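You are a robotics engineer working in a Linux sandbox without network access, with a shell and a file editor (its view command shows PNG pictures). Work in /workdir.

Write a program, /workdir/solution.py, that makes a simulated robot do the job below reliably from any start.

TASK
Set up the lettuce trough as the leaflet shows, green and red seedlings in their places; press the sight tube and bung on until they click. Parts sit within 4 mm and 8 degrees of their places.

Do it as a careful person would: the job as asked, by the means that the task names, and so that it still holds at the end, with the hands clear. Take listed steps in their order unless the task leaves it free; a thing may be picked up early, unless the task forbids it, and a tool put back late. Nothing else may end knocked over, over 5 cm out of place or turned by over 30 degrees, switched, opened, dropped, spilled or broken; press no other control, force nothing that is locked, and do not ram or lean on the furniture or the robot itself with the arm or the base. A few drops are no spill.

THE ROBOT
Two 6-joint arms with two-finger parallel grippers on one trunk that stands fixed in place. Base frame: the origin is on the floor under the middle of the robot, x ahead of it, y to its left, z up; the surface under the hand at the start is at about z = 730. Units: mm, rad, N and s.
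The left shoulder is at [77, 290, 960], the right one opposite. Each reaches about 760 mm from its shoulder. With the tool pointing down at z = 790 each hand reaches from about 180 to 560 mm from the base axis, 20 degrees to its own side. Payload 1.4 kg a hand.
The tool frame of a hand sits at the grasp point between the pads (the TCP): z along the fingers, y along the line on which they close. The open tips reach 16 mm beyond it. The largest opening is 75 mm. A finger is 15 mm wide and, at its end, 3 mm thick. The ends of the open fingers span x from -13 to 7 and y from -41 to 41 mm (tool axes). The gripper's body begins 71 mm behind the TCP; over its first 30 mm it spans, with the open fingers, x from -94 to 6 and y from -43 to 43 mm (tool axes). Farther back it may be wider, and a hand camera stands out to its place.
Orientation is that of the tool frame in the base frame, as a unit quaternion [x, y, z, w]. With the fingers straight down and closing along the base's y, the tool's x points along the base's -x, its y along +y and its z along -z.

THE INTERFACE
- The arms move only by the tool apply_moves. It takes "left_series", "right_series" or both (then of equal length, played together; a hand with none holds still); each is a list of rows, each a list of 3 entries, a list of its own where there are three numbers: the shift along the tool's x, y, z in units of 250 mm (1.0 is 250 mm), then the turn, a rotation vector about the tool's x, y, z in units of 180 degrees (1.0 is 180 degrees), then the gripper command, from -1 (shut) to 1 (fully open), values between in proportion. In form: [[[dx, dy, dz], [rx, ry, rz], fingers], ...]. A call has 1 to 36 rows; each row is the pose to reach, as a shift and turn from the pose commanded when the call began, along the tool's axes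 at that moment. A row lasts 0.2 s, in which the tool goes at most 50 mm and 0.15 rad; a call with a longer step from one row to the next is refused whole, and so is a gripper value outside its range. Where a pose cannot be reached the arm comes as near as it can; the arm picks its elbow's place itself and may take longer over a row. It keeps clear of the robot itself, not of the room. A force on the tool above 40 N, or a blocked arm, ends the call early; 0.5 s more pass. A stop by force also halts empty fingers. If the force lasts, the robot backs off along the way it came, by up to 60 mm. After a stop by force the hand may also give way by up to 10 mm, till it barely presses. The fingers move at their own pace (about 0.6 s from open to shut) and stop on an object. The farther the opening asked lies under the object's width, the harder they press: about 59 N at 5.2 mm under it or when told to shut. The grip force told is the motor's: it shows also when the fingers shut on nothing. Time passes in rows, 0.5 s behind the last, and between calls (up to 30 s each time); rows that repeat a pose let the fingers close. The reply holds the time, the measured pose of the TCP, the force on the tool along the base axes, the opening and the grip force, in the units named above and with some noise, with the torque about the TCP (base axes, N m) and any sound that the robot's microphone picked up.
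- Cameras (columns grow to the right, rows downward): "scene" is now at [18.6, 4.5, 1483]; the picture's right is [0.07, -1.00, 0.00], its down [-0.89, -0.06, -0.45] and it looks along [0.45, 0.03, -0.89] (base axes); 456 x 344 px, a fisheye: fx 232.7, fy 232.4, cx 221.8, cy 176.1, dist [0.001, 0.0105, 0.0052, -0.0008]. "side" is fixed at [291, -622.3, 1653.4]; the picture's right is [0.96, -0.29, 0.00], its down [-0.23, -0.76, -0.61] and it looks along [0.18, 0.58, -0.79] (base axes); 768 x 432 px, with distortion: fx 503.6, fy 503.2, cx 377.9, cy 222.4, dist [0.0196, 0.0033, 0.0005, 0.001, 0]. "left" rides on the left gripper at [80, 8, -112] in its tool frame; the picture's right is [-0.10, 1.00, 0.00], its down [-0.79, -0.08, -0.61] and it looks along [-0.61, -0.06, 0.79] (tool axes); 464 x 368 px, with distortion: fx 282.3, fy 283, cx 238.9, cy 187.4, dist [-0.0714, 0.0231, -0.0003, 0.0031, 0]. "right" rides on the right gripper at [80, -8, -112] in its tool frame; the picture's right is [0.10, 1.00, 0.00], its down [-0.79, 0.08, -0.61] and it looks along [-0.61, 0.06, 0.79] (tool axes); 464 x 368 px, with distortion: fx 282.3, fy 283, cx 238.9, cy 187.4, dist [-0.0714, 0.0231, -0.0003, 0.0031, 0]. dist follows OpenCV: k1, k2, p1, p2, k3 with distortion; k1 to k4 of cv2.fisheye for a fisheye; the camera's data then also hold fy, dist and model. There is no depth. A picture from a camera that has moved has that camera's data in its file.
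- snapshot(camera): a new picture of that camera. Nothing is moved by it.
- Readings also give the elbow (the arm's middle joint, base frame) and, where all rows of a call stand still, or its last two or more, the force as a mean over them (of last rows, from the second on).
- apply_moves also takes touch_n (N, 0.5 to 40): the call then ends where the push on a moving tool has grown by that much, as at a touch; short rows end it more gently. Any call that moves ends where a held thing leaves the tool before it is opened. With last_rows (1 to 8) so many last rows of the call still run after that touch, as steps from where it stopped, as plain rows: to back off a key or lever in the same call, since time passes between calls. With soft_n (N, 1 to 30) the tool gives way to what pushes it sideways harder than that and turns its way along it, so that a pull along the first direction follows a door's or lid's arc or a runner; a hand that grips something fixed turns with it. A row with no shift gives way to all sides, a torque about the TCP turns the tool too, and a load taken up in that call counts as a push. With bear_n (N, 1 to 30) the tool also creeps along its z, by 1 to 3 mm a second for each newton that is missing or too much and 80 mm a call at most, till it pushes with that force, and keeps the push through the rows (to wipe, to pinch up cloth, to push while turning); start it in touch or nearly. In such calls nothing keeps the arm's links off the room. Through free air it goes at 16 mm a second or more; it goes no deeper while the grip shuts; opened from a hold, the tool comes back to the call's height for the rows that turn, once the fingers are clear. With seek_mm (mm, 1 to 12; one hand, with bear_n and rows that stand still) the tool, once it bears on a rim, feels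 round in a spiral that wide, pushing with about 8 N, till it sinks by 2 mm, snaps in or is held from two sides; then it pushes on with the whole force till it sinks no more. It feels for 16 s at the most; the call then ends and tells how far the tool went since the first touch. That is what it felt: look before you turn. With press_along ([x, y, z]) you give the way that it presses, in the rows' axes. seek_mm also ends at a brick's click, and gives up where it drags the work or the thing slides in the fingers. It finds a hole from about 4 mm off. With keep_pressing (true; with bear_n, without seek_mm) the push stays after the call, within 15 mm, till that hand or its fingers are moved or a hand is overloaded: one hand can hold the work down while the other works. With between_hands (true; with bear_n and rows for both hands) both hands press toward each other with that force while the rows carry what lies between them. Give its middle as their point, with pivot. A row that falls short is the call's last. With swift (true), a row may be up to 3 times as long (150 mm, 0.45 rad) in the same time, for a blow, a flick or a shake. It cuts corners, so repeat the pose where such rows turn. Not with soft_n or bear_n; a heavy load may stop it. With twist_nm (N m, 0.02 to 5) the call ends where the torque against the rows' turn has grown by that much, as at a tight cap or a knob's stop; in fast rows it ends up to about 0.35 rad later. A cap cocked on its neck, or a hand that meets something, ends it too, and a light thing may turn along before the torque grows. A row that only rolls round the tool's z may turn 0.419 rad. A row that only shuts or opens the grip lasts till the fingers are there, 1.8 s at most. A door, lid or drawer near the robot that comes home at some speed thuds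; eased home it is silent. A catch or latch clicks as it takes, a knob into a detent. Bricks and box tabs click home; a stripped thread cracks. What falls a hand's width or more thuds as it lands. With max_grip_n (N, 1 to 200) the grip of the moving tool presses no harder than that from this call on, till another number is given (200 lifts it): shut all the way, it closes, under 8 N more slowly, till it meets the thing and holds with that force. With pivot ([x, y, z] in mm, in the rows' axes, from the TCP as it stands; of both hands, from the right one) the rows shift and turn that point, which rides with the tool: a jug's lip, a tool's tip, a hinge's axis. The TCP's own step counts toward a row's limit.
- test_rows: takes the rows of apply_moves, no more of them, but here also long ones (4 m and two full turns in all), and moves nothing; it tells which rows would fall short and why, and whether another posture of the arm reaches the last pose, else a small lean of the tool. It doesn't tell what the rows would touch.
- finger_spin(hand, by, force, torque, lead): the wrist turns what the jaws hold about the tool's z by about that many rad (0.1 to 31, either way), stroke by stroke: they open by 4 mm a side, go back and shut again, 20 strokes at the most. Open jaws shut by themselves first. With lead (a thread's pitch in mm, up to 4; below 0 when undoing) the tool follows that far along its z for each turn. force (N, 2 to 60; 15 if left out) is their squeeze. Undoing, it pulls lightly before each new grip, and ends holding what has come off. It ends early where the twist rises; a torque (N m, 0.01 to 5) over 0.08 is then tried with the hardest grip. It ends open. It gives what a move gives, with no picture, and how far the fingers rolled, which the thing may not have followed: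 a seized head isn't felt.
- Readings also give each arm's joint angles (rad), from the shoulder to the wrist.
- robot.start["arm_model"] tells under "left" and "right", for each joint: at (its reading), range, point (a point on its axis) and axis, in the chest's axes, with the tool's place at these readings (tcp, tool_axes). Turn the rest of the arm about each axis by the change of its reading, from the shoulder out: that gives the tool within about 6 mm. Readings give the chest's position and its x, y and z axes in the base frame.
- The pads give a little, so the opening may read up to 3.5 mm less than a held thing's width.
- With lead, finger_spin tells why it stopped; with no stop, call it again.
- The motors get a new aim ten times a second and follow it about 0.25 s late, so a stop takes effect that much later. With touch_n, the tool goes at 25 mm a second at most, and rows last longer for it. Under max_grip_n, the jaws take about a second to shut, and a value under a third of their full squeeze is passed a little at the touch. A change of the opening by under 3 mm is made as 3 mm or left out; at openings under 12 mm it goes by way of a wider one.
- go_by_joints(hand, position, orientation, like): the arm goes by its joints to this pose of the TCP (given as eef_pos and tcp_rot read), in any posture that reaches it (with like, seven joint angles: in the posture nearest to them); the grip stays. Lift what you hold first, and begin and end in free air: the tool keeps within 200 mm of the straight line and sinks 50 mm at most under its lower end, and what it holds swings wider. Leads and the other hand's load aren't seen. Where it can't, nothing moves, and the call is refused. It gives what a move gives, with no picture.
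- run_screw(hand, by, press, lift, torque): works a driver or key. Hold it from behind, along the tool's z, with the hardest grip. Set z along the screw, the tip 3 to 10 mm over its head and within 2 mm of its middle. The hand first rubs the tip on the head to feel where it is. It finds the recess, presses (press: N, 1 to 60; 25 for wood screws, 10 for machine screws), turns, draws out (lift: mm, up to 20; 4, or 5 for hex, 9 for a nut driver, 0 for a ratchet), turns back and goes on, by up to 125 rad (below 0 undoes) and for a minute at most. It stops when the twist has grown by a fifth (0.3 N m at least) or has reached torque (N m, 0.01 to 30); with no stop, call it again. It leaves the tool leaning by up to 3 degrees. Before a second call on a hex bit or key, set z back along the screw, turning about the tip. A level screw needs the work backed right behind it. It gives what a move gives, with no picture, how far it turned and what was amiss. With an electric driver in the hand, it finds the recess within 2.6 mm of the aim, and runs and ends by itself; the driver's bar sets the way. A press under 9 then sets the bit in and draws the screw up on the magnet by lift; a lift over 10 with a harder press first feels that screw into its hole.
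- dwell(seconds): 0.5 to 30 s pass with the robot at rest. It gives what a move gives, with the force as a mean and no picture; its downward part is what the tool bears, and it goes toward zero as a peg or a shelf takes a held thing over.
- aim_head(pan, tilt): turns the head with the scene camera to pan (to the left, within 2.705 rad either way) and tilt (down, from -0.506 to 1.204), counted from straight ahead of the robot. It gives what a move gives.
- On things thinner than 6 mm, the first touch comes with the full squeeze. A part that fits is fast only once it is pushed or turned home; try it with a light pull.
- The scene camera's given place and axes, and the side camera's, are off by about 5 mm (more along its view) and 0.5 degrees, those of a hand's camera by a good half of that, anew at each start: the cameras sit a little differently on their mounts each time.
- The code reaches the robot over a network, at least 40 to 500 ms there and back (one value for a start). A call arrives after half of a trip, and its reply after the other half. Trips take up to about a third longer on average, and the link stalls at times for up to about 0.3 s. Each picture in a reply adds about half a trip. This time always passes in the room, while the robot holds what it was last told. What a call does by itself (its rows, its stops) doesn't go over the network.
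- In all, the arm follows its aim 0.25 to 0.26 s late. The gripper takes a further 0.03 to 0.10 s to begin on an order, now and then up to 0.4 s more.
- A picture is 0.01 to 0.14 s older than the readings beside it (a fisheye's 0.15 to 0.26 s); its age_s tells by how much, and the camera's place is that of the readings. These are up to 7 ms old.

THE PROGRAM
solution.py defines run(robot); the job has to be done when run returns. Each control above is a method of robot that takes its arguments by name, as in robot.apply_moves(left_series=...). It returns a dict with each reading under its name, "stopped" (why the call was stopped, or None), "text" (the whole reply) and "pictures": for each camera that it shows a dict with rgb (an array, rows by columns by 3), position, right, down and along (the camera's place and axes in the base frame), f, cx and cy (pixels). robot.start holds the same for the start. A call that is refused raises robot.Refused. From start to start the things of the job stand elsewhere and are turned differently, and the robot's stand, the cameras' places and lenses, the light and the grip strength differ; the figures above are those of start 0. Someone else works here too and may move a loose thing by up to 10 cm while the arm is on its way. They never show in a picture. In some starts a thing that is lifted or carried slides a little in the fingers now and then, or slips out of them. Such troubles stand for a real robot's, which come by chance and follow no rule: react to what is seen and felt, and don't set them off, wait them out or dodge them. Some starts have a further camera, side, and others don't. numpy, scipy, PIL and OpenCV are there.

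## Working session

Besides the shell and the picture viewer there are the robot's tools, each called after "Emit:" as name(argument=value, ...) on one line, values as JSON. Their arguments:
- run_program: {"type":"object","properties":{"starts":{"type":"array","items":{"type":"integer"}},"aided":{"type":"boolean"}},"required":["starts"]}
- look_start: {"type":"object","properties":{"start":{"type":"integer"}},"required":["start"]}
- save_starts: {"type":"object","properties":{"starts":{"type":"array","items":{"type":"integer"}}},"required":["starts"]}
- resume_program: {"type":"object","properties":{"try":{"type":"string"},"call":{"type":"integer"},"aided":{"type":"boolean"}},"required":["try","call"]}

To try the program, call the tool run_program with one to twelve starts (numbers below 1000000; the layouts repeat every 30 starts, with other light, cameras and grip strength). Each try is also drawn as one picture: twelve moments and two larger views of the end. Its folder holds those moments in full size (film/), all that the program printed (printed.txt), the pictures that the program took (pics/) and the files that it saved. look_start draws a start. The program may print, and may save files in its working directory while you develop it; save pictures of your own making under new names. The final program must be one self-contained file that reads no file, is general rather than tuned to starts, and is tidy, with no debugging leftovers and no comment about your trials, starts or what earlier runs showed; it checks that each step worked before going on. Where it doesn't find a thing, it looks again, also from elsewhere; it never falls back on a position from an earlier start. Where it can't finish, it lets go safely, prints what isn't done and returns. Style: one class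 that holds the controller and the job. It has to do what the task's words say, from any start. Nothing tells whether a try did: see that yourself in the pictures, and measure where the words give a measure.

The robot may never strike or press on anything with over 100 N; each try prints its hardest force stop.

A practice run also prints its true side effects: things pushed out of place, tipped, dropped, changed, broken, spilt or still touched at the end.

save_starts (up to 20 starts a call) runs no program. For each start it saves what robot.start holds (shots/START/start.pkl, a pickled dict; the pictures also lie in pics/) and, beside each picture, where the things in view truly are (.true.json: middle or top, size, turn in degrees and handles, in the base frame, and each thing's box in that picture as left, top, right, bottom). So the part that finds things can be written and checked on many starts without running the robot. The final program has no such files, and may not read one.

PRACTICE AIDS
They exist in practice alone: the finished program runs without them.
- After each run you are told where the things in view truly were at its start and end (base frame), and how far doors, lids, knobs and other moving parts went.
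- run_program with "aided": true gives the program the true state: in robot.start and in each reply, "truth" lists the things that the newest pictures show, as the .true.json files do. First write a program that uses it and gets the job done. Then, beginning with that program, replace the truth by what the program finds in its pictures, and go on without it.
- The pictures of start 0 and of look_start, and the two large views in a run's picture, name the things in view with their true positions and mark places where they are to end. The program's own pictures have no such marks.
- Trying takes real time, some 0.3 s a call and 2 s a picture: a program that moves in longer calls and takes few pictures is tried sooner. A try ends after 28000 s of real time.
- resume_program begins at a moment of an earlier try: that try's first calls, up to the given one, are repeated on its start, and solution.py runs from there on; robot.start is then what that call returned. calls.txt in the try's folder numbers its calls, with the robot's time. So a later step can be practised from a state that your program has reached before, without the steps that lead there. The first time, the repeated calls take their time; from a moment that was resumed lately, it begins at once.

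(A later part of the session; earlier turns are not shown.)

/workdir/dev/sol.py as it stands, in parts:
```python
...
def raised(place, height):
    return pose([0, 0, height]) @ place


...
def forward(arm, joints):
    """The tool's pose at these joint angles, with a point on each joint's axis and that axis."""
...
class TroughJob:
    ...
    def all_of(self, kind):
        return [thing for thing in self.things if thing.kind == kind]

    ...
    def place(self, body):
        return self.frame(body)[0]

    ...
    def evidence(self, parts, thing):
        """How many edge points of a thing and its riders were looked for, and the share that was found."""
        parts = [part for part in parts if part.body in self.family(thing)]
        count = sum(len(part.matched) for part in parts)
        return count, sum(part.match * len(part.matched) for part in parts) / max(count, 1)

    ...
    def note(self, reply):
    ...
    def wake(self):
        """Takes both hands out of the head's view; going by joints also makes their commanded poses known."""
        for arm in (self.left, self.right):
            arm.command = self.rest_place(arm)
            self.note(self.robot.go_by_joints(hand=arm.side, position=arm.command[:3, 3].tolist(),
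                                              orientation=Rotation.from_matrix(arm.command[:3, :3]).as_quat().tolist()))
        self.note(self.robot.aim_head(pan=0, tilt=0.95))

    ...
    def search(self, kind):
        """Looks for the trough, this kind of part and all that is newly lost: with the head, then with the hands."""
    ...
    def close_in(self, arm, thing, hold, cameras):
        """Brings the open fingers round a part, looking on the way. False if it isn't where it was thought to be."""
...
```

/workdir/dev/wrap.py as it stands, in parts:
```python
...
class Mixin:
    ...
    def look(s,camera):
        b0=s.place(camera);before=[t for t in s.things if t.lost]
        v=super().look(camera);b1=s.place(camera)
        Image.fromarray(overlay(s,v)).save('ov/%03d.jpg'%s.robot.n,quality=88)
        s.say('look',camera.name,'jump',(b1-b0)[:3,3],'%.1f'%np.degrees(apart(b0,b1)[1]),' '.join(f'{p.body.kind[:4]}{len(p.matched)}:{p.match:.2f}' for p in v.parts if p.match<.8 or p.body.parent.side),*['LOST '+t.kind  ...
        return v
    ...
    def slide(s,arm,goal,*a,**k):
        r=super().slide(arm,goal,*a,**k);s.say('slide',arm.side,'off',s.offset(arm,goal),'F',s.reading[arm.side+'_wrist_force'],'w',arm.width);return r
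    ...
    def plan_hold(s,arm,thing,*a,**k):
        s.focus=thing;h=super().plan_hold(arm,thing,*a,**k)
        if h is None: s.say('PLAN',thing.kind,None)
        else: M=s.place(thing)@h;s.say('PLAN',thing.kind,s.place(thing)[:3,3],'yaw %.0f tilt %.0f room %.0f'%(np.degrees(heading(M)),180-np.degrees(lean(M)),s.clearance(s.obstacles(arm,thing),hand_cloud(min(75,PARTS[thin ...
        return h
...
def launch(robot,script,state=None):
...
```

```bash
cd /workdir/runs; grep -h GRIP 031*/trace.txt | cut -c1-400
```

```text
GRIP 24 200 24.0/0.2(1.3) 24.0/0.1(1.3) 24.0/0.1(1.3) 24.0/0.1(1.4) 24.0/0.0(1.4) 24.0/0.0(1.3) 24.0/0.0(1.3) 24.0/0.1(1.3) 24.0/0.1(1.4) 24.0/0.0(1.4) 24.0/0.1(1.5) 24.0/0.1(1.3) 24.0/0.0(1.3) 24.0/0.1(1.4) 24.0/0.0(1.4) 24.0/0.1(1.3) 24.0/0.0(1.4) 24.0/0.1(1.3) 24.0/0.1(1.3) 24.0/0.1(1.1)
GRIP 23.5 200 23.2/0.4(1.3) 23.2/0.7(1.4) 23.2/0.1(1.4) 23.2/0.0(1.4) 23.2/0.0(1.4) 23.2/0.1(1.3) 23.2/0.1(1.3) 23.2/0.0(1.1) 23.2/0.0(1.6) 23.2/0.0(1.4) 23.2/0.1(1.3) 23.2/0.1(1.4) 23.2/0.0(1.4) 23.2/0.1(1.3) 23.2/0.0(1.3) 23.2/0.1(1.3) 23.2/0.1(1.3) 23.2/0.0(1.5) 23.2/0.0(1.3) 23.2/0.0(1.3)
GRIP 23 200 23.2/0.1(1.3) 23.2/0.0(1.3) 23.2/0.1(1.4) 23.2/0.1(1.1) 23.2/0.1(1.3) 23.2/0.0(1.4) 23.2/0.2(1.4) 23.2/0.0(1.5) 23.2/0.0(1.4) 23.2/0.0(1.4) 23.2/0.1(1.5) 23.2/0.1(1.3) 23.2/0.0(1.3) 23.2/0.0(1.3) 23.2/0.2(1.4) 23.2/0.1(1.4) 23.2/0.0(1.4) 23.2/0.0(1.3) 23.2/0.2(1.2) 23.2/0.0(1.2)
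GRIP 22.3 200 23.1/3.9(1.4) 23.1/4.9(1.3) 23.1/4.9(1.3) 23.1/4.3(1.7) 23.1/5.3(1.3) 23.1/4.6(1.4) 23.1/5.0(1.3) 23.1/5.2(1.3) 23.1/5.5(1.3) 23.1/5.0(1.4) 23.1/4.9(1.4) 23.1/4.6(1.4) 23.1/4.6(1.4) 23.1/5.1(1.4) 23.1/5.2(1.4) 23.1/5.2(1.4) 23.1/5.4(1.4) 23.1/5.1(1.4) 23.1/5.1(1.3) 23.1/5.4(1.3)
GRIP 21 200 22.9/15.2(1.3) 22.9/14.6(1.8) 22.9/15.3(1.3) 22.9/15.2(1.3) 22.9/14.6(1.1) 22.9/14.4(1.3) 22.9/14.9(1.3) 22.9/14.7(1.4) 22.9/14.6(1.9) 22.9/14.2(1.9) 22.9/15.0(1.4) 22.9/15.0(1.9) 22.9/14.7(1.4) 22.9/14.8(1.4) 22.9/15.1(1.3) 22.9/14.6(1.8) 22.9/14.7(1.3) 22.9/15.4(1.3) 22.9/15.1(1.1) 22.9/14.8(1.9)
GRIP 0 2 23.1/5.7(2.1) 23.1/4.7(1.9) 22.9/5.1(2.5) 23.1/5.7(2.7) 23.1/5.4(2.5) 23.1/5.0(2.0) 23.1/5.0(2.0) 23.1/4.7(2.0) 23.1/5.7(1.9) 23.1/5.3(1.9) 23.1/5.2(1.9) 22.9/5.2(2.5) 23.1/5.5(2.5) 23.1/5.2(1.9) 23.1/5.0(1.9) 23.1/5.2(1.9) 23.1/5.2(1.9) 23.1/4.6(2.0) 23.1/5.1(2.0) 22.9/5.7(2.4)
GRIP 0 6 23.1/5.4(1.9) 23.1/5.4(2.7) 23.1/5.0(2.0) 23.1/4.3(1.9) 23.1/4.8(2.0) 23.1/5.4(2.0) 22.9/5.6(2.7) 23.1/5.0(1.9) 23.1/5.7(1.9) 23.1/5.2(1.9) 23.1/4.9(1.9) 22.9/5.2(2.4) 23.1/5.4(1.9) 23.1/5.1(1.9) 22.9/5.5(2.4) 23.1/4.9(1.9) 22.9/5.1(2.7) 22.9/5.5(2.5) 22.9/5.9(2.7) 22.9/5.6(2.5)
GRIP 0 12 22.9/14.0(2.0) 22.9/13.0(2.1) 22.9/13.6(1.9) 22.9/14.2(2.0) 22.9/13.7(2.0) 22.9/14.0(2.0) 22.9/13.7(2.0) 22.9/13.0(2.2) 22.9/14.3(1.9) 22.9/13.8(1.9) 22.9/14.2(1.9) 22.9/13.9(1.9) 22.9/13.8(2.3) 22.9/13.9(2.2) 22.9/13.6(2.0) 22.9/14.0(1.9) 22.9/13.7(1.9) 22.9/13.8(1.9) 22.9/13.4(2.0) 22.9/14.0(2.0)
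```

```bash
cd /workdir/dev; cat > /workdir/solution.py <<'E'
import sys
sys.path.insert(0,'/workdir/dev')
from wrap import *
def script(j):
    j.wake();j.search('seedling')
    arm=j.right
    def rows(ws,lim=200,**k):
        t=j.reading['time']
        j.note(j.robot.apply_moves(right_series=[[[0,0,0],[0,0,0],2*w/75-1] for w in ws],max_grip_n=lim,**k))
        if j.reading['stopped']: arm.command=forward(arm,arm.joints)[0]
        return '%.1f/%.1f%s(%.1f)'%(arm.width,j.reading['right_grasp_force'],'S' if j.reading['stopped'] else '',j.reading['time']-t)
    S=[(45,33),(37,33),(45,31.6),(36,31.6),(35,31),(34,31)]
    k0=int(abs(j.robot.start['left_eef_pos'][0])*10)%6
    ths=sorted(j.all_of('seedling'),key=lambda t:np.hypot(*j.place(t)[:2,3]))
    for n,th in enumerate(ths):
        hold=j.plan_hold(arm,th,j.place(th));arm.opening=56
        if not j.close_in(arm,th,hold,[arm.camera]): continue
        a,b=S[(n+k0)%6];out=[]
        for c in range(32):
            out.append(rows([a,a]).split('/')[0]+'>'+rows([b,b]))
        rows([56,56]);arm.opening=56
        v=j.look(arm.camera)
        print('GRIP',a,b,'match %.2f'%j.evidence(v.parts,th)[1],*out)
        j.slide(arm,raised(j.place(arm),70))
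def run(robot): launch(robot,script)
E
```

```text
(no output)
```

Emit:
run_program(starts=[5,8], aided=true)

```text
start 5: the program ran to its end; ended at 532 s after 438 calls; force stops 0; side effects: trough plant broken; trough plant broken; picture: runs/032_start5/film.png
truly, at the start (base frame, mm): lettuce trough middle [477.0, 31.0, 773.0], turned -89.0 degrees; level float middle [637.0, -202.0, 783.0], turned -89.0 degrees; trough lid middle [651.0, 33.0, 755.0], turned -89.0 degrees; net cup middle [451.0, 266.0, 761.0], turned -89.0 degrees; green lettuce seedling middle [458.0, -279.0, 777.0], turned -89.0 degrees; net cup middle [450.0, 341.0, 761.0], turned -89.0 degrees; red lettuce seedling middle [457.0, -204.0, 777.0], turned -39.0 degrees; net cup middle [449.0, 416.0, 761.0], turned -89.0 degrees; green lettuce seedling middle [538.0, -278.0, 777.0], turned 11.0 degrees; net cup middle [531.0, 267.0, 761.0], turned -89.0 degrees; red lettuce seedling middle [458.0, -354.0, 777.0], turned 61.0 degrees; net cup middle [530.0, 342.0, 761.0], turned -89.0 degrees; green lettuce seedling middle [538.0, -353.0, 777.0], turned 111.0 degrees; net cup middle [529.0, 417.0, 761.0], turned -89.0 degrees; red lettuce seedling middle [537.0, -203.0, 777.0], turned 161.0 degrees; sight tube middle [638.0, -277.0, 762.0], turned -89.0 degrees
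truly, at the end (base frame, mm): lettuce trough middle [477.0, 31.0, 773.0], turned -89.0 degrees; level float middle [637.0, -202.0, 783.0], turned -89.0 degrees; trough lid middle [651.0, 33.0, 755.0], turned -89.0 degrees; net cup middle [451.0, 266.0, 761.0], turned -89.0 degrees; green lettuce seedling middle [458.0, -278.0, 777.0], turned -90.0 degrees; net cup middle [450.0, 341.0, 761.0], turned -89.0 degrees; red lettuce seedling middle [457.0, -204.0, 777.0], turned -39.0 degrees; net cup middle [449.0, 416.0, 761.0], turned -89.0 degrees; green lettuce seedling middle [537.0, -278.0, 777.0], turned 11.0 degrees; net cup middle [531.0, 267.0, 761.0], turned -89.0 degrees; red lettuce seedling middle [459.0, -352.0, 777.0], turned 62.0 degrees; net cup middle [530.0, 342.0, 761.0], turned -89.0 degrees; green lettuce seedling middle [538.0, -353.0, 777.0], turned 111.0 degrees; net cup middle [529.0, 417.0, 761.0], turned -89.0 degrees; red lettuce seedling middle [537.0, -203.0, 777.0], turned 161.0 degrees; sight tube middle [638.0, -277.0, 762.0], turned -89.0 degrees
real 483 sim 532 calls 438

start 8: the program ran to its end; ended at 590 s after 434 calls; force stops 0; side effects: trough plant broken; trough plant broken; picture: runs/032_start8/film.png
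truly, at the start (base frame, mm): lettuce trough middle [488.0, 30.0, 773.0], turned -90.0 degrees; level float middle [645.0, -205.0, 783.0], turned -90.0 degrees; trough lid middle [662.0, 30.0, 755.0], turned -90.0 degrees; net cup middle [465.0, 265.0, 761.0], turned -90.0 degrees; green lettuce seedling middle [465.0, -280.0, 777.0], turned -90.0 degrees; net cup middle [465.0, 340.0, 761.0], turned -90.0 degrees; red lettuce seedling middle [465.0, -205.0, 777.0], turned -40.0 degrees; net cup middle [465.0, 415.0, 761.0], turned -90.0 degrees; green lettuce seedling middle [545.0, -280.0, 777.0], turned 10.0 degrees; net cup middle [545.0, 265.0, 761.0], turned -90.0 degrees; red lettuce seedling middle [465.0, -355.0, 777.0], turned 60.0 degrees; net cup middle [545.0, 340.0, 761.0], turned -90.0 degrees; green lettuce seedling middle [545.0, -355.0, 777.0], turned 110.0 degrees; net cup middle [545.0, 415.0, 761.0], turned -90.0 degrees; red lettuce seedling middle [545.0, -205.0, 777.0], turned 160.0 degrees; sight tube middle [645.0, -280.0, 762.0], turned -90.0 degrees
truly, at the end (base frame, mm): lettuce trough middle [488.0, 30.0, 773.0], turned -90.0 degrees; level float middle [645.0, -205.0, 783.0], turned -90.0 degrees; trough lid middle [662.0, 30.0, 755.0], turned -90.0 degrees; net cup middle [465.0, 265.0, 761.0], turned -90.0 degrees; green lettuce seedling middle [465.0, -280.0, 777.0], turned -90.0 degrees; net cup middle [465.0, 340.0, 761.0], turned -90.0 degrees; red lettuce seedling middle [465.0, -205.0, 777.0], turned -40.0 degrees; net cup middle [465.0, 415.0, 761.0], turned -90.0 degrees; green lettuce seedling middle [545.0, -280.0, 777.0], turned 10.0 degrees; net cup middle [545.0, 265.0, 761.0], turned -90.0 degrees; red lettuce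 seedling middle [465.0, -356.0, 777.0], turned 61.0 degrees; net cup middle [545.0, 340.0, 761.0], turned -90.0 degrees; green lettuce seedling middle [545.0, -356.0, 777.0], turned 110.0 degrees; net cup middle [545.0, 415.0, 761.0], turned -90.0 degrees; red lettuce seedling middle [545.0, -205.0, 777.0], turned 160.0 degrees; sight tube middle [645.0, -280.0, 762.0], turned -90.0 degrees
real 553 sim 590 calls 434
```

```bash
cd /workdir/runs; grep -h GRIP 032*/trace.txt | sort | sed 's/\/0\.[012]//g; s/(1\.[0-4])//g'| cut -c1-480
```

```text
GRIP 34 31 match 0.63 33.8>31.2/2.2 34.2>31.2(1.6) 34.2>31.2 34.2>31.2 34.2>31.2 34.2>31.2 34.2>31.2 34.2>31.2 34.2>31.2 34.2>31.2 34.2>31.2 34.2>31.2 34.2>31.2 34.2>31.2 34.2>31.2 34.2>31.2 34.2>31.2 34.2>31.2 34.2>31.2 34.2>31.2 34.2>31.2 34.2>31.2 34.2>31.2 34.2>31.2 34.2>31.2 34.2>31.2 34.2>31.2 34.2>31.2 34.2>31.2 34.2>31.2 34.2>31.2 34.2>31.2
GRIP 34 31 match 0.70 33.8>31.0/2.3S 34.0>30.8 33.8>30.8 33.8>30.8(1.5) 33.8>30.8(0.9) 33.8>30.8 33.8>30.8 33.8>30.8(0.9) 33.8>30.8 33.8>30.8 33.8>30.8 33.8>30.8(0.9) 33.8>30.8(1.5) 33.8>30.8 33.8>30.8(0.9) 33.8>30.8 33.8>30.8 33.8>30.8 33.8>30.8 33.8>30.8 33.8>30.8(0.9) 33.8>30.8 33.8>30.8 33.8>30.8(0.9) 33.8>30.8(0.9) 33.8>30.8 33.8>30.8 33.8>30.8(0.9) 33.8>30.8 33.8>30.8 33.8>30.8(0.9) 33.8>30.8
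GRIP 35 31 match 0.65 34.6>31.2/1.6 35.0>31.2 35.3>30.8(1.6) 34.6>30.8 34.6>30.8 34.6>30.8 34.6>30.8 34.6>30.8 34.6>30.8 34.6>30.8 34.6>30.8 34.6>30.8 34.6>30.8 34.6>30.8 34.6>30.8 34.6>30.8 34.6>30.8 34.6>30.8 34.6>30.8 34.6>30.8 34.6>30.8 34.6>30.8 34.6>30.8 34.6>30.8 34.6>30.8 34.6>30.8 34.6>30.8 34.6>30.8 34.6>30.8 34.6>30.8 34.6>30.8 34.6>30.8
GRIP 35 31 match 0.78 35.0>31.2/0.9 35.2>30.0/7.1 35.0>31.2/1.5 35.2>30.8(1.5) 34.8>30.8 34.8>30.8(0.9) 34.8>30.8 34.8>30.8 34.8>30.8(0.9) 34.8>30.8 34.8>30.8 34.8>30.8(0.9) 34.8>30.8 34.8>30.8 34.8>30.8(0.9) 34.8>30.8(0.9) 34.8>30.8 34.8>30.8 34.8>30.8(0.9) 34.8>30.8 34.8>30.8 34.8>30.8 34.8>30.8(0.9) 34.8>30.8 34.8>30.8 34.8>30.8 34.8>30.8 34.8>30.8(0.9) 34.8>30.8 34.8>30.8 34.8>30.8(0.9) 34.8>30.8
GRIP 36 31.6 match 1.00 35.8>32.0/0.9(5.8) 36.0>32.0/0.4(5.8) 36.0>32.0(5.7) 36.0>32.0 36.0>32.0/0.3 36.0>32.0(5.8) 36.0>32.0 36.0>32.0 36.0>32.0 36.0>32.0 36.0>32.0 36.0>32.0 36.0>32.0 36.0>32.0 36.0>32.0 36.0>32.0 36.0>32.0 36.0>32.0 36.0>32.0 36.0>32.0 36.0>32.0 36.0>32.0 36.0>32.0 36.0>32.0 36.0>32.0 36.0>32.0 36.0>32.0 36.0>32.0 36.0>32.0 36.0>32.0 36.0>32.0 36.0>32.0
GRIP 36 31.6 match 1.00 36.1>31.9 36.1>31.9 36.1>31.2/0.6 36.1>31.2/1.0 36.5>31.5 36.5>31.5/0.5 35.7>31.5/0.4 35.7>31.5 35.7>31.5 35.7>31.5 35.7>31.5 35.7>31.5 35.7>31.5 35.7>31.5(1.5) 35.7>31.5 35.7>31.5 35.7>31.5 35.7>31.5 35.7>31.5 35.7>31.5 35.7>31.5 35.7>31.5 35.7>31.5 35.7>31.5 35.7>31.5 35.7>31.5 35.7>31.5 35.7>31.5 35.7>31.5 35.7>31.5 35.7>31.5 35.7>31.5
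GRIP 37 33 match 1.00 36.8>32.8 36.8>32.8 36.8>32.8(0.9) 36.8>32.8 36.8>32.8 36.8>32.8 36.8>32.8(0.9) 36.8>32.8 36.8>32.8 36.8>32.8 36.8>32.8(0.9) 36.8>32.8 36.8>32.8(1.5) 36.8>32.8(0.9) 36.8>32.8(0.9) 36.8>32.8 36.8>32.8 36.8>32.8(0.9) 36.8>32.8 36.8>32.8 36.8>32.8(0.9) 36.8>32.8(0.9) 36.8>32.8 36.8>32.8(0.9) 36.8>32.8(0.9) 36.8>32.8 36.8>32.8 36.8>32.8 36.8>32.8 36.8>32.8 36.8>32.8(0.9) 36.8>32.8
GRIP 37 33 match 1.00 36.9>33.1 36.9>33.1 36.9>33.1 36.9>33.1 36.9>33.1 36.9>33.1 36.9>33.1 36.9>33.1 36.9>33.1 36.9>33.1 36.9>33.1 36.9>33.1(1.5) 36.9>33.1 36.9>33.1 36.9>33.1 36.9>33.1 36.9>33.1 36.9>33.1 36.9>33.1 36.9>33.1 36.9>33.1 36.9>33.1 36.9>33.1 36.9>33.1 36.9>33.1 36.9>33.1 36.9>33.1 36.9>33.1 36.9>33.1 37.2>33.1 37.2>33.1 37.2>33.1
GRIP 45 31.6 match 0.68 45.2>31.9 45.2>31.9 45.2>31.9/0.3 45.2>31.2/1.2 45.2>31.5/1.1 44.5>31.5/0.8 44.5>31.5/0.7(5.9) 44.8>31.9(5.9) 44.8>31.9/0.8(6.0) 44.8>31.9(5.9) 44.8>31.9(5.9) 44.8>31.9(5.9) 44.8>31.9 44.8>31.9(5.9) 44.8>31.9(4.8) 44.8>31.9 44.8>31.9 44.8>31.9 44.8>31.9 44.8>31.9 44.8>31.9 44.8>31.9 44.8>31.9 44.8>31.9 44.8>31.9(1.5) 44.8>31.9 45.2>31.9 45.2>31.9 45.2>31.9 45.2>31.9 45.2>31.9 45.2>31.9(1.5)
GRIP 45 31.6 match 1.00 44.8>31.8 44.8>31.8 44.8>31.8 44.8>31.8 44.8>31.8 44.8>31.8(1.5) 44.8>31.8 44.8>31.8 44.8>31.8 44.8>31.8 44.8>31.8 44.8>31.8 44.8>31.8 44.8>31.8 44.8>31.8 44.8>31.8 44.8>31.8 44.8>31.8 44.8>31.8 44.8>31.8 44.8>31.8 44.8>31.8 44.8>31.8 44.8>31.8 44.8>31.8 44.8>31.8 44.8>31.8 44.8>31.8 44.8>31.8 44.8>31.8 44.8>31.8 44.8>31.8
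GRIP 45 33 match 0.80 44.8>32.8 44.8>32.8 44.8>32.8 44.8>32.8 44.8>32.8 44.8>32.8 44.8>32.8 44.8>32.8 44.8>32.8 44.8>32.8 44.8>32.8 44.8>32.8 44.8>32.8 44.8>32.8 44.8>32.8 44.8>32.8 44.8>32.8 44.8>32.8 44.8>32.8 44.8>32.8 44.8>32.8 44.8>32.8 44.8>32.8 44.8>32.8 44.8>32.8 44.8>32.8 44.8>32.8 44.8>32.8 44.8>32.8 44.8>32.8 44.8>32.8 44.8>32.8
GRIP 45 33 match 0.96 44.8>33.1 44.8>33.1 44.8>33.1 44.8>33.1 44.8>33.1 44.8>33.1 44.8>33.1 44.8>33.1 44.8>33.1 44.8>33.1 44.8>33.1 44.8>33.1 44.8>33.1 44.8>33.1 44.8>33.1 44.8>33.1 44.8>33.1 44.8>33.1 44.8>33.1 44.8>33.1 44.8>33.1 44.8>33.1 44.8>33.1 44.8>33.1 44.8>33.1 44.8>33.1 44.8>33.1 44.8>33.1 44.8>33.1 44.8>33.1 44.8>33.1 44.8>33.1
```

```bash
cd /workdir/dev; python3 - <<'E'
s=open('/workdir/solution.py').read()
s=s.replace("S=[(45,33),(37,33),(45,31.6),(36,31.6),(35,31),(34,31)]","S=[(56,29.1),(38,29.1),(56,28.6),(38,28.6),(56,28.1),(38,28.1)]")
s=s.replace("range(32):","range(20):").replace("+'>'+rows([b,b]))","+'>'+rows([b,b]))\n            if j.reading['right_grasp_force']<2.5: break")
open('/workdir/solution.py','w').write(s)
E
```

```text
(no output)
```

Emit:
run_program(starts=[5,6,8], aided=true)

```text
start 5: the program ran to its end; ended at 241 s after 180 calls; force stops 0; side effects: trough plant broken; trough plant broken; trough plant broken; trough plant broken; picture: runs/033_start5/film.png
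truly, at the start (base frame, mm): lettuce trough middle [477.0, 31.0, 773.0], turned -89.0 degrees; level float middle [637.0, -202.0, 783.0], turned -89.0 degrees; trough lid middle [651.0, 33.0, 755.0], turned -89.0 degrees; net cup middle [451.0, 266.0, 761.0], turned -89.0 degrees; green lettuce seedling middle [458.0, -279.0, 777.0], turned -89.0 degrees; net cup middle [450.0, 341.0, 761.0], turned -89.0 degrees; red lettuce seedling middle [457.0, -204.0, 777.0], turned -39.0 degrees; net cup middle [449.0, 416.0, 761.0], turned -89.0 degrees; green lettuce seedling middle [538.0, -278.0, 777.0], turned 11.0 degrees; net cup middle [531.0, 267.0, 761.0], turned -89.0 degrees; red lettuce seedling middle [458.0, -354.0, 777.0], turned 61.0 degrees; net cup middle [530.0, 342.0, 761.0], turned -89.0 degrees; green lettuce seedling middle [538.0, -353.0, 777.0], turned 111.0 degrees; net cup middle [529.0, 417.0, 761.0], turned -89.0 degrees; red lettuce seedling middle [537.0, -203.0, 777.0], turned 161.0 degrees; sight tube middle [638.0, -277.0, 762.0], turned -89.0 degrees
truly, at the end (base frame, mm): lettuce trough middle [477.0, 31.0, 773.0], turned -89.0 degrees; level float middle [637.0, -202.0, 783.0], turned -89.0 degrees; trough lid middle [651.0, 33.0, 755.0], turned -89.0 degrees; net cup middle [451.0, 266.0, 761.0], turned -89.0 degrees; green lettuce seedling middle [458.0, -279.0, 777.0], turned -90.0 degrees; net cup middle [450.0, 341.0, 761.0], turned -89.0 degrees; red lettuce seedling middle [457.0, -203.0, 777.0], turned -39.0 degrees; net cup middle [449.0, 416.0, 761.0], turned -89.0 degrees; green lettuce seedling middle [538.0, -278.0, 777.0], turned 11.0 degrees; net cup middle [531.0, 267.0, 761.0], turned -89.0 degrees; red lettuce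 seedling middle [459.0, -353.0, 777.0], turned 61.0 degrees; net cup middle [530.0, 342.0, 761.0], turned -89.0 degrees; green lettuce seedling middle [539.0, -352.0, 777.0], turned 111.0 degrees; net cup middle [529.0, 417.0, 761.0], turned -89.0 degrees; red lettuce seedling middle [537.0, -204.0, 777.0], turned 160.0 degrees; sight tube middle [638.0, -277.0, 762.0], turned -89.0 degrees
real 250 sim 241 calls 180

start 6: the program ran to its end; ended at 310 s after 206 calls; force stops 0; side effects: trough plant broken; trough plant broken; trough plant broken; picture: runs/033_start6/film.png
truly, at the start (base frame, mm): lettuce trough middle [480.0, 35.0, 773.0], turned -90.0 degrees; level float middle [637.0, -200.0, 783.0], turned -90.0 degrees; trough lid middle [654.0, 35.0, 755.0], turned -90.0 degrees; net cup middle [458.0, 270.0, 761.0], turned -90.0 degrees; green lettuce seedling middle [457.0, -275.0, 777.0], turned -90.0 degrees; net cup middle [458.0, 345.0, 761.0], turned -90.0 degrees; red lettuce seedling middle [457.0, -200.0, 777.0], turned -40.0 degrees; net cup middle [458.0, 420.0, 761.0], turned -90.0 degrees; green lettuce seedling middle [537.0, -275.0, 777.0], turned 10.0 degrees; net cup middle [538.0, 270.0, 761.0], turned -90.0 degrees; red lettuce seedling middle [457.0, -350.0, 777.0], turned 60.0 degrees; net cup middle [538.0, 345.0, 761.0], turned -90.0 degrees; green lettuce seedling middle [537.0, -350.0, 777.0], turned 110.0 degrees; net cup middle [538.0, 420.0, 761.0], turned -90.0 degrees; red lettuce seedling middle [537.0, -200.0, 777.0], turned 160.0 degrees; sight tube middle [637.0, -275.0, 762.0], turned -90.0 degrees
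truly, at the end (base frame, mm): lettuce trough middle [480.0, 35.0, 773.0], turned -90.0 degrees; level float middle [637.0, -200.0, 783.0], turned -90.0 degrees; trough lid middle [654.0, 35.0, 755.0], turned -90.0 degrees; net cup middle [458.0, 270.0, 761.0], turned -90.0 degrees; green lettuce seedling middle [457.0, -276.0, 777.0], turned -91.0 degrees; net cup middle [458.0, 345.0, 761.0], turned -90.0 degrees; red lettuce seedling middle [457.0, -199.0, 777.0], turned -40.0 degrees; net cup middle [458.0, 420.0, 761.0], turned -90.0 degrees; green lettuce seedling middle [537.0, -274.0, 777.0], turned 11.0 degrees; net cup middle [538.0, 270.0, 761.0], turned -90.0 degrees; red lettuce seedling middle [457.0, -349.0, 777.0], turned 60.0 degrees; net cup middle [538.0, 345.0, 761.0], turned -90.0 degrees; green lettuce seedling middle [537.0, -350.0, 777.0], turned 110.0 degrees; net cup middle [538.0, 420.0, 761.0], turned -90.0 degrees; red lettuce seedling middle [537.0, -200.0, 777.0], turned 160.0 degrees; sight tube middle [637.0, -275.0, 762.0], turned -90.0 degrees
real 321 sim 309 calls 206

start 8: the program ran to its end; ended at 183 s after 120 calls; force stops 0; side effects: trough plant broken; trough plant broken; trough plant broken; trough plant broken; trough plant broken; picture: runs/033_start8/film.png
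truly, at the start (base frame, mm): lettuce trough middle [488.0, 30.0, 773.0], turned -90.0 degrees; level float middle [645.0, -205.0, 783.0], turned -90.0 degrees; trough lid middle [662.0, 30.0, 755.0], turned -90.0 degrees; net cup middle [465.0, 265.0, 761.0], turned -90.0 degrees; green lettuce seedling middle [465.0, -280.0, 777.0], turned -90.0 degrees; net cup middle [465.0, 340.0, 761.0], turned -90.0 degrees; red lettuce seedling middle [465.0, -205.0, 777.0], turned -40.0 degrees; net cup middle [465.0, 415.0, 761.0], turned -90.0 degrees; green lettuce seedling middle [545.0, -280.0, 777.0], turned 10.0 degrees; net cup middle [545.0, 265.0, 761.0], turned -90.0 degrees; red lettuce seedling middle [465.0, -355.0, 777.0], turned 60.0 degrees; net cup middle [545.0, 340.0, 761.0], turned -90.0 degrees; green lettuce seedling middle [545.0, -355.0, 777.0], turned 110.0 degrees; net cup middle [545.0, 415.0, 761.0], turned -90.0 degrees; red lettuce seedling middle [545.0, -205.0, 777.0], turned 160.0 degrees; sight tube middle [645.0, -280.0, 762.0], turned -90.0 degrees
truly, at the end (base frame, mm): lettuce trough middle [488.0, 30.0, 773.0], turned -90.0 degrees; level float middle [645.0, -205.0, 783.0], turned -90.0 degrees; trough lid middle [662.0, 30.0, 755.0], turned -90.0 degrees; net cup middle [465.0, 265.0, 761.0], turned -90.0 degrees; green lettuce seedling middle [464.0, -280.0, 777.0], turned -90.0 degrees; net cup middle [465.0, 340.0, 761.0], turned -90.0 degrees; red lettuce seedling middle [465.0, -205.0, 777.0], turned -40.0 degrees; net cup middle [465.0, 415.0, 761.0], turned -90.0 degrees; green lettuce seedling middle [545.0, -280.0, 777.0], turned 9.0 degrees; net cup middle [545.0, 265.0, 761.0], turned -90.0 degrees; red lettuce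 seedling middle [465.0, -354.0, 777.0], turned 61.0 degrees; net cup middle [545.0, 340.0, 761.0], turned -90.0 degrees; green lettuce seedling middle [545.0, -354.0, 777.0], turned 110.0 degrees; net cup middle [545.0, 415.0, 761.0], turned -90.0 degrees; red lettuce seedling middle [545.0, -205.0, 777.0], turned 160.0 degrees; sight tube middle [645.0, -280.0, 762.0], turned -90.0 degrees
real 180 sim 183 calls 120
```

```bash
cd /workdir/runs; grep GRIP 033*/trace.txt | sed 's/033_start//; s/\/trace.txt:GRIP//' | sort -k3,3 -k2,2 | sed 's/[0-9.]*>//g; s/(1\.[0-6])//g'| cut -c1-300
```

```text
5 38 28.1 match 0.60 29.5/8.5 29.0/11.0 29.5/7.7 29.0/11.0 29.2/7.5 28.5/4.5S 27.8/8.9S 28.5/4.3 27.8/8.2S(0.9) 28.5/4.4 27.8/8.6S 28.5/4.0 27.8/8.7S 28.5/4.7 27.8/8.6S 28.5/4.3 27.8/8.7S 28.5/4.1 27.8/8.5S 28.5/4.5
6 38 28.1 match 0.20 27.9/0.0S(1.8)
8 38 28.1 match 0.22 27.7/9.7S 28.9/4.6 28.5/5.2 28.5/5.0 28.1/0.1S
5 56 28.1 match 0.85 29.5/9.1 29.5/10.8 28.0/0.5S
6 56 28.1 match 0.61 29.4/7.1 28.9/8.2 29.2/6.7 28.3/3.5S 27.4/6.5S 27.6/7.0 27.6/6.3 27.4/7.4 27.4/7.2 27.4/7.2 27.4/6.6 27.4/6.9 27.4/7.6 27.6/6.6 27.6/7.0S 27.4/6.6 27.4/7.3 27.4/7.1 27.6/7.0 27.4/7.2
8 56 28.1 match 0.65 28.1/0.1S
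5 38 28.6 match 0.61 29.5/10.6 29.8/8.2 29.5/10.5 29.8/7.7 29.2/10.4 29.5/8.1 29.2/10.5 29.8/8.2 29.0/0.0S
6 38 28.6 match 0.33 29.5/8.3 29.8/6.8 29.4/7.8 29.7/6.8 29.2/8.7 29.5/6.6 29.5/6.0 29.7/5.4 28.9/3.9S 25.1/4.1S 28.9/0.0
8 38 28.6 match 0.70 28.9/8.5 29.3/8.0 28.9/8.7 28.1/0.0S
5 56 28.6 match 0.68 28.5/0.0S
6 56 28.6 match 0.23 29.2/8.3 29.5/6.3 29.7/5.8 28.3/0.1S
8 56 28.6 match 0.72 28.9/0.1S
5 38 29.1 match 1.00 30.0/6.5 30.0/5.8 30.0/5.9 30.0/5.8 30.0/5.7 30.0/6.0 30.0/5.6 30.0/6.3 30.0/5.5 30.0/5.4 30.0/4.8 30.0/6.2 30.0/5.1 30.0/6.0 30.0/5.3 30.0/5.4 30.0/6.1 30.0/6.1 30.0/6.0 30.0/6.2
6 38 29.1 match 0.90 30.0/4.1 29.8/4.3 29.8/5.0 29.8/5.0 29.8/4.8 29.8/5.2 29.8/4.7 29.8/4.8 29.8/4.7 29.8/5.3 29.8/4.9 29.8/5.2 29.8/5.1 29.8/5.3 29.8/4.9 29.8/5.1 29.8/4.4 29.8/4.6 29.8/4.8 29.8/5.0
8 38 29.1 match 1.00 29.6/8.9 29.6/7.9 30.0/6.1 30.0/5.7 30.0/6.0 30.0/6.0 30.0/4.9 30.0/5.0 30.0/5.5 29.6/7.8 29.6/6.4 30.0/6.4 30.0/5.7 30.0/5.4 30.0/5.3 30.0/5.6 30.0/5.8 30.0/5.3 30.0/5.5 30.0/5.3
5 56 29.1 match 0.65 29.8/10.2 30.0/7.3 30.0/7.3 29.8/8.6 30.0/7.8 30.2/6.7 29.8/9.3 30.0/7.6 30.0/6.3 29.0/0.1S
6 56 29.1 match 1.00 30.0/5.3 30.1/5.7 30.1/5.4 30.1/5.4 30.1/5.3 30.1/4.9 30.1/4.9 30.1/5.3 30.1/5.1 30.1/5.2 30.1/4.7 30.1/4.7 30.1/5.0 30.1/4.8 30.1/4.9 30.1/4.5 30.1/5.2 30.1/5.0 30.1/4.9 30.1/5.2
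8 56 29.1 match 0.23 30.0/5.3 29.6/8.1 29.6/7.9 29.3/0.0S
```

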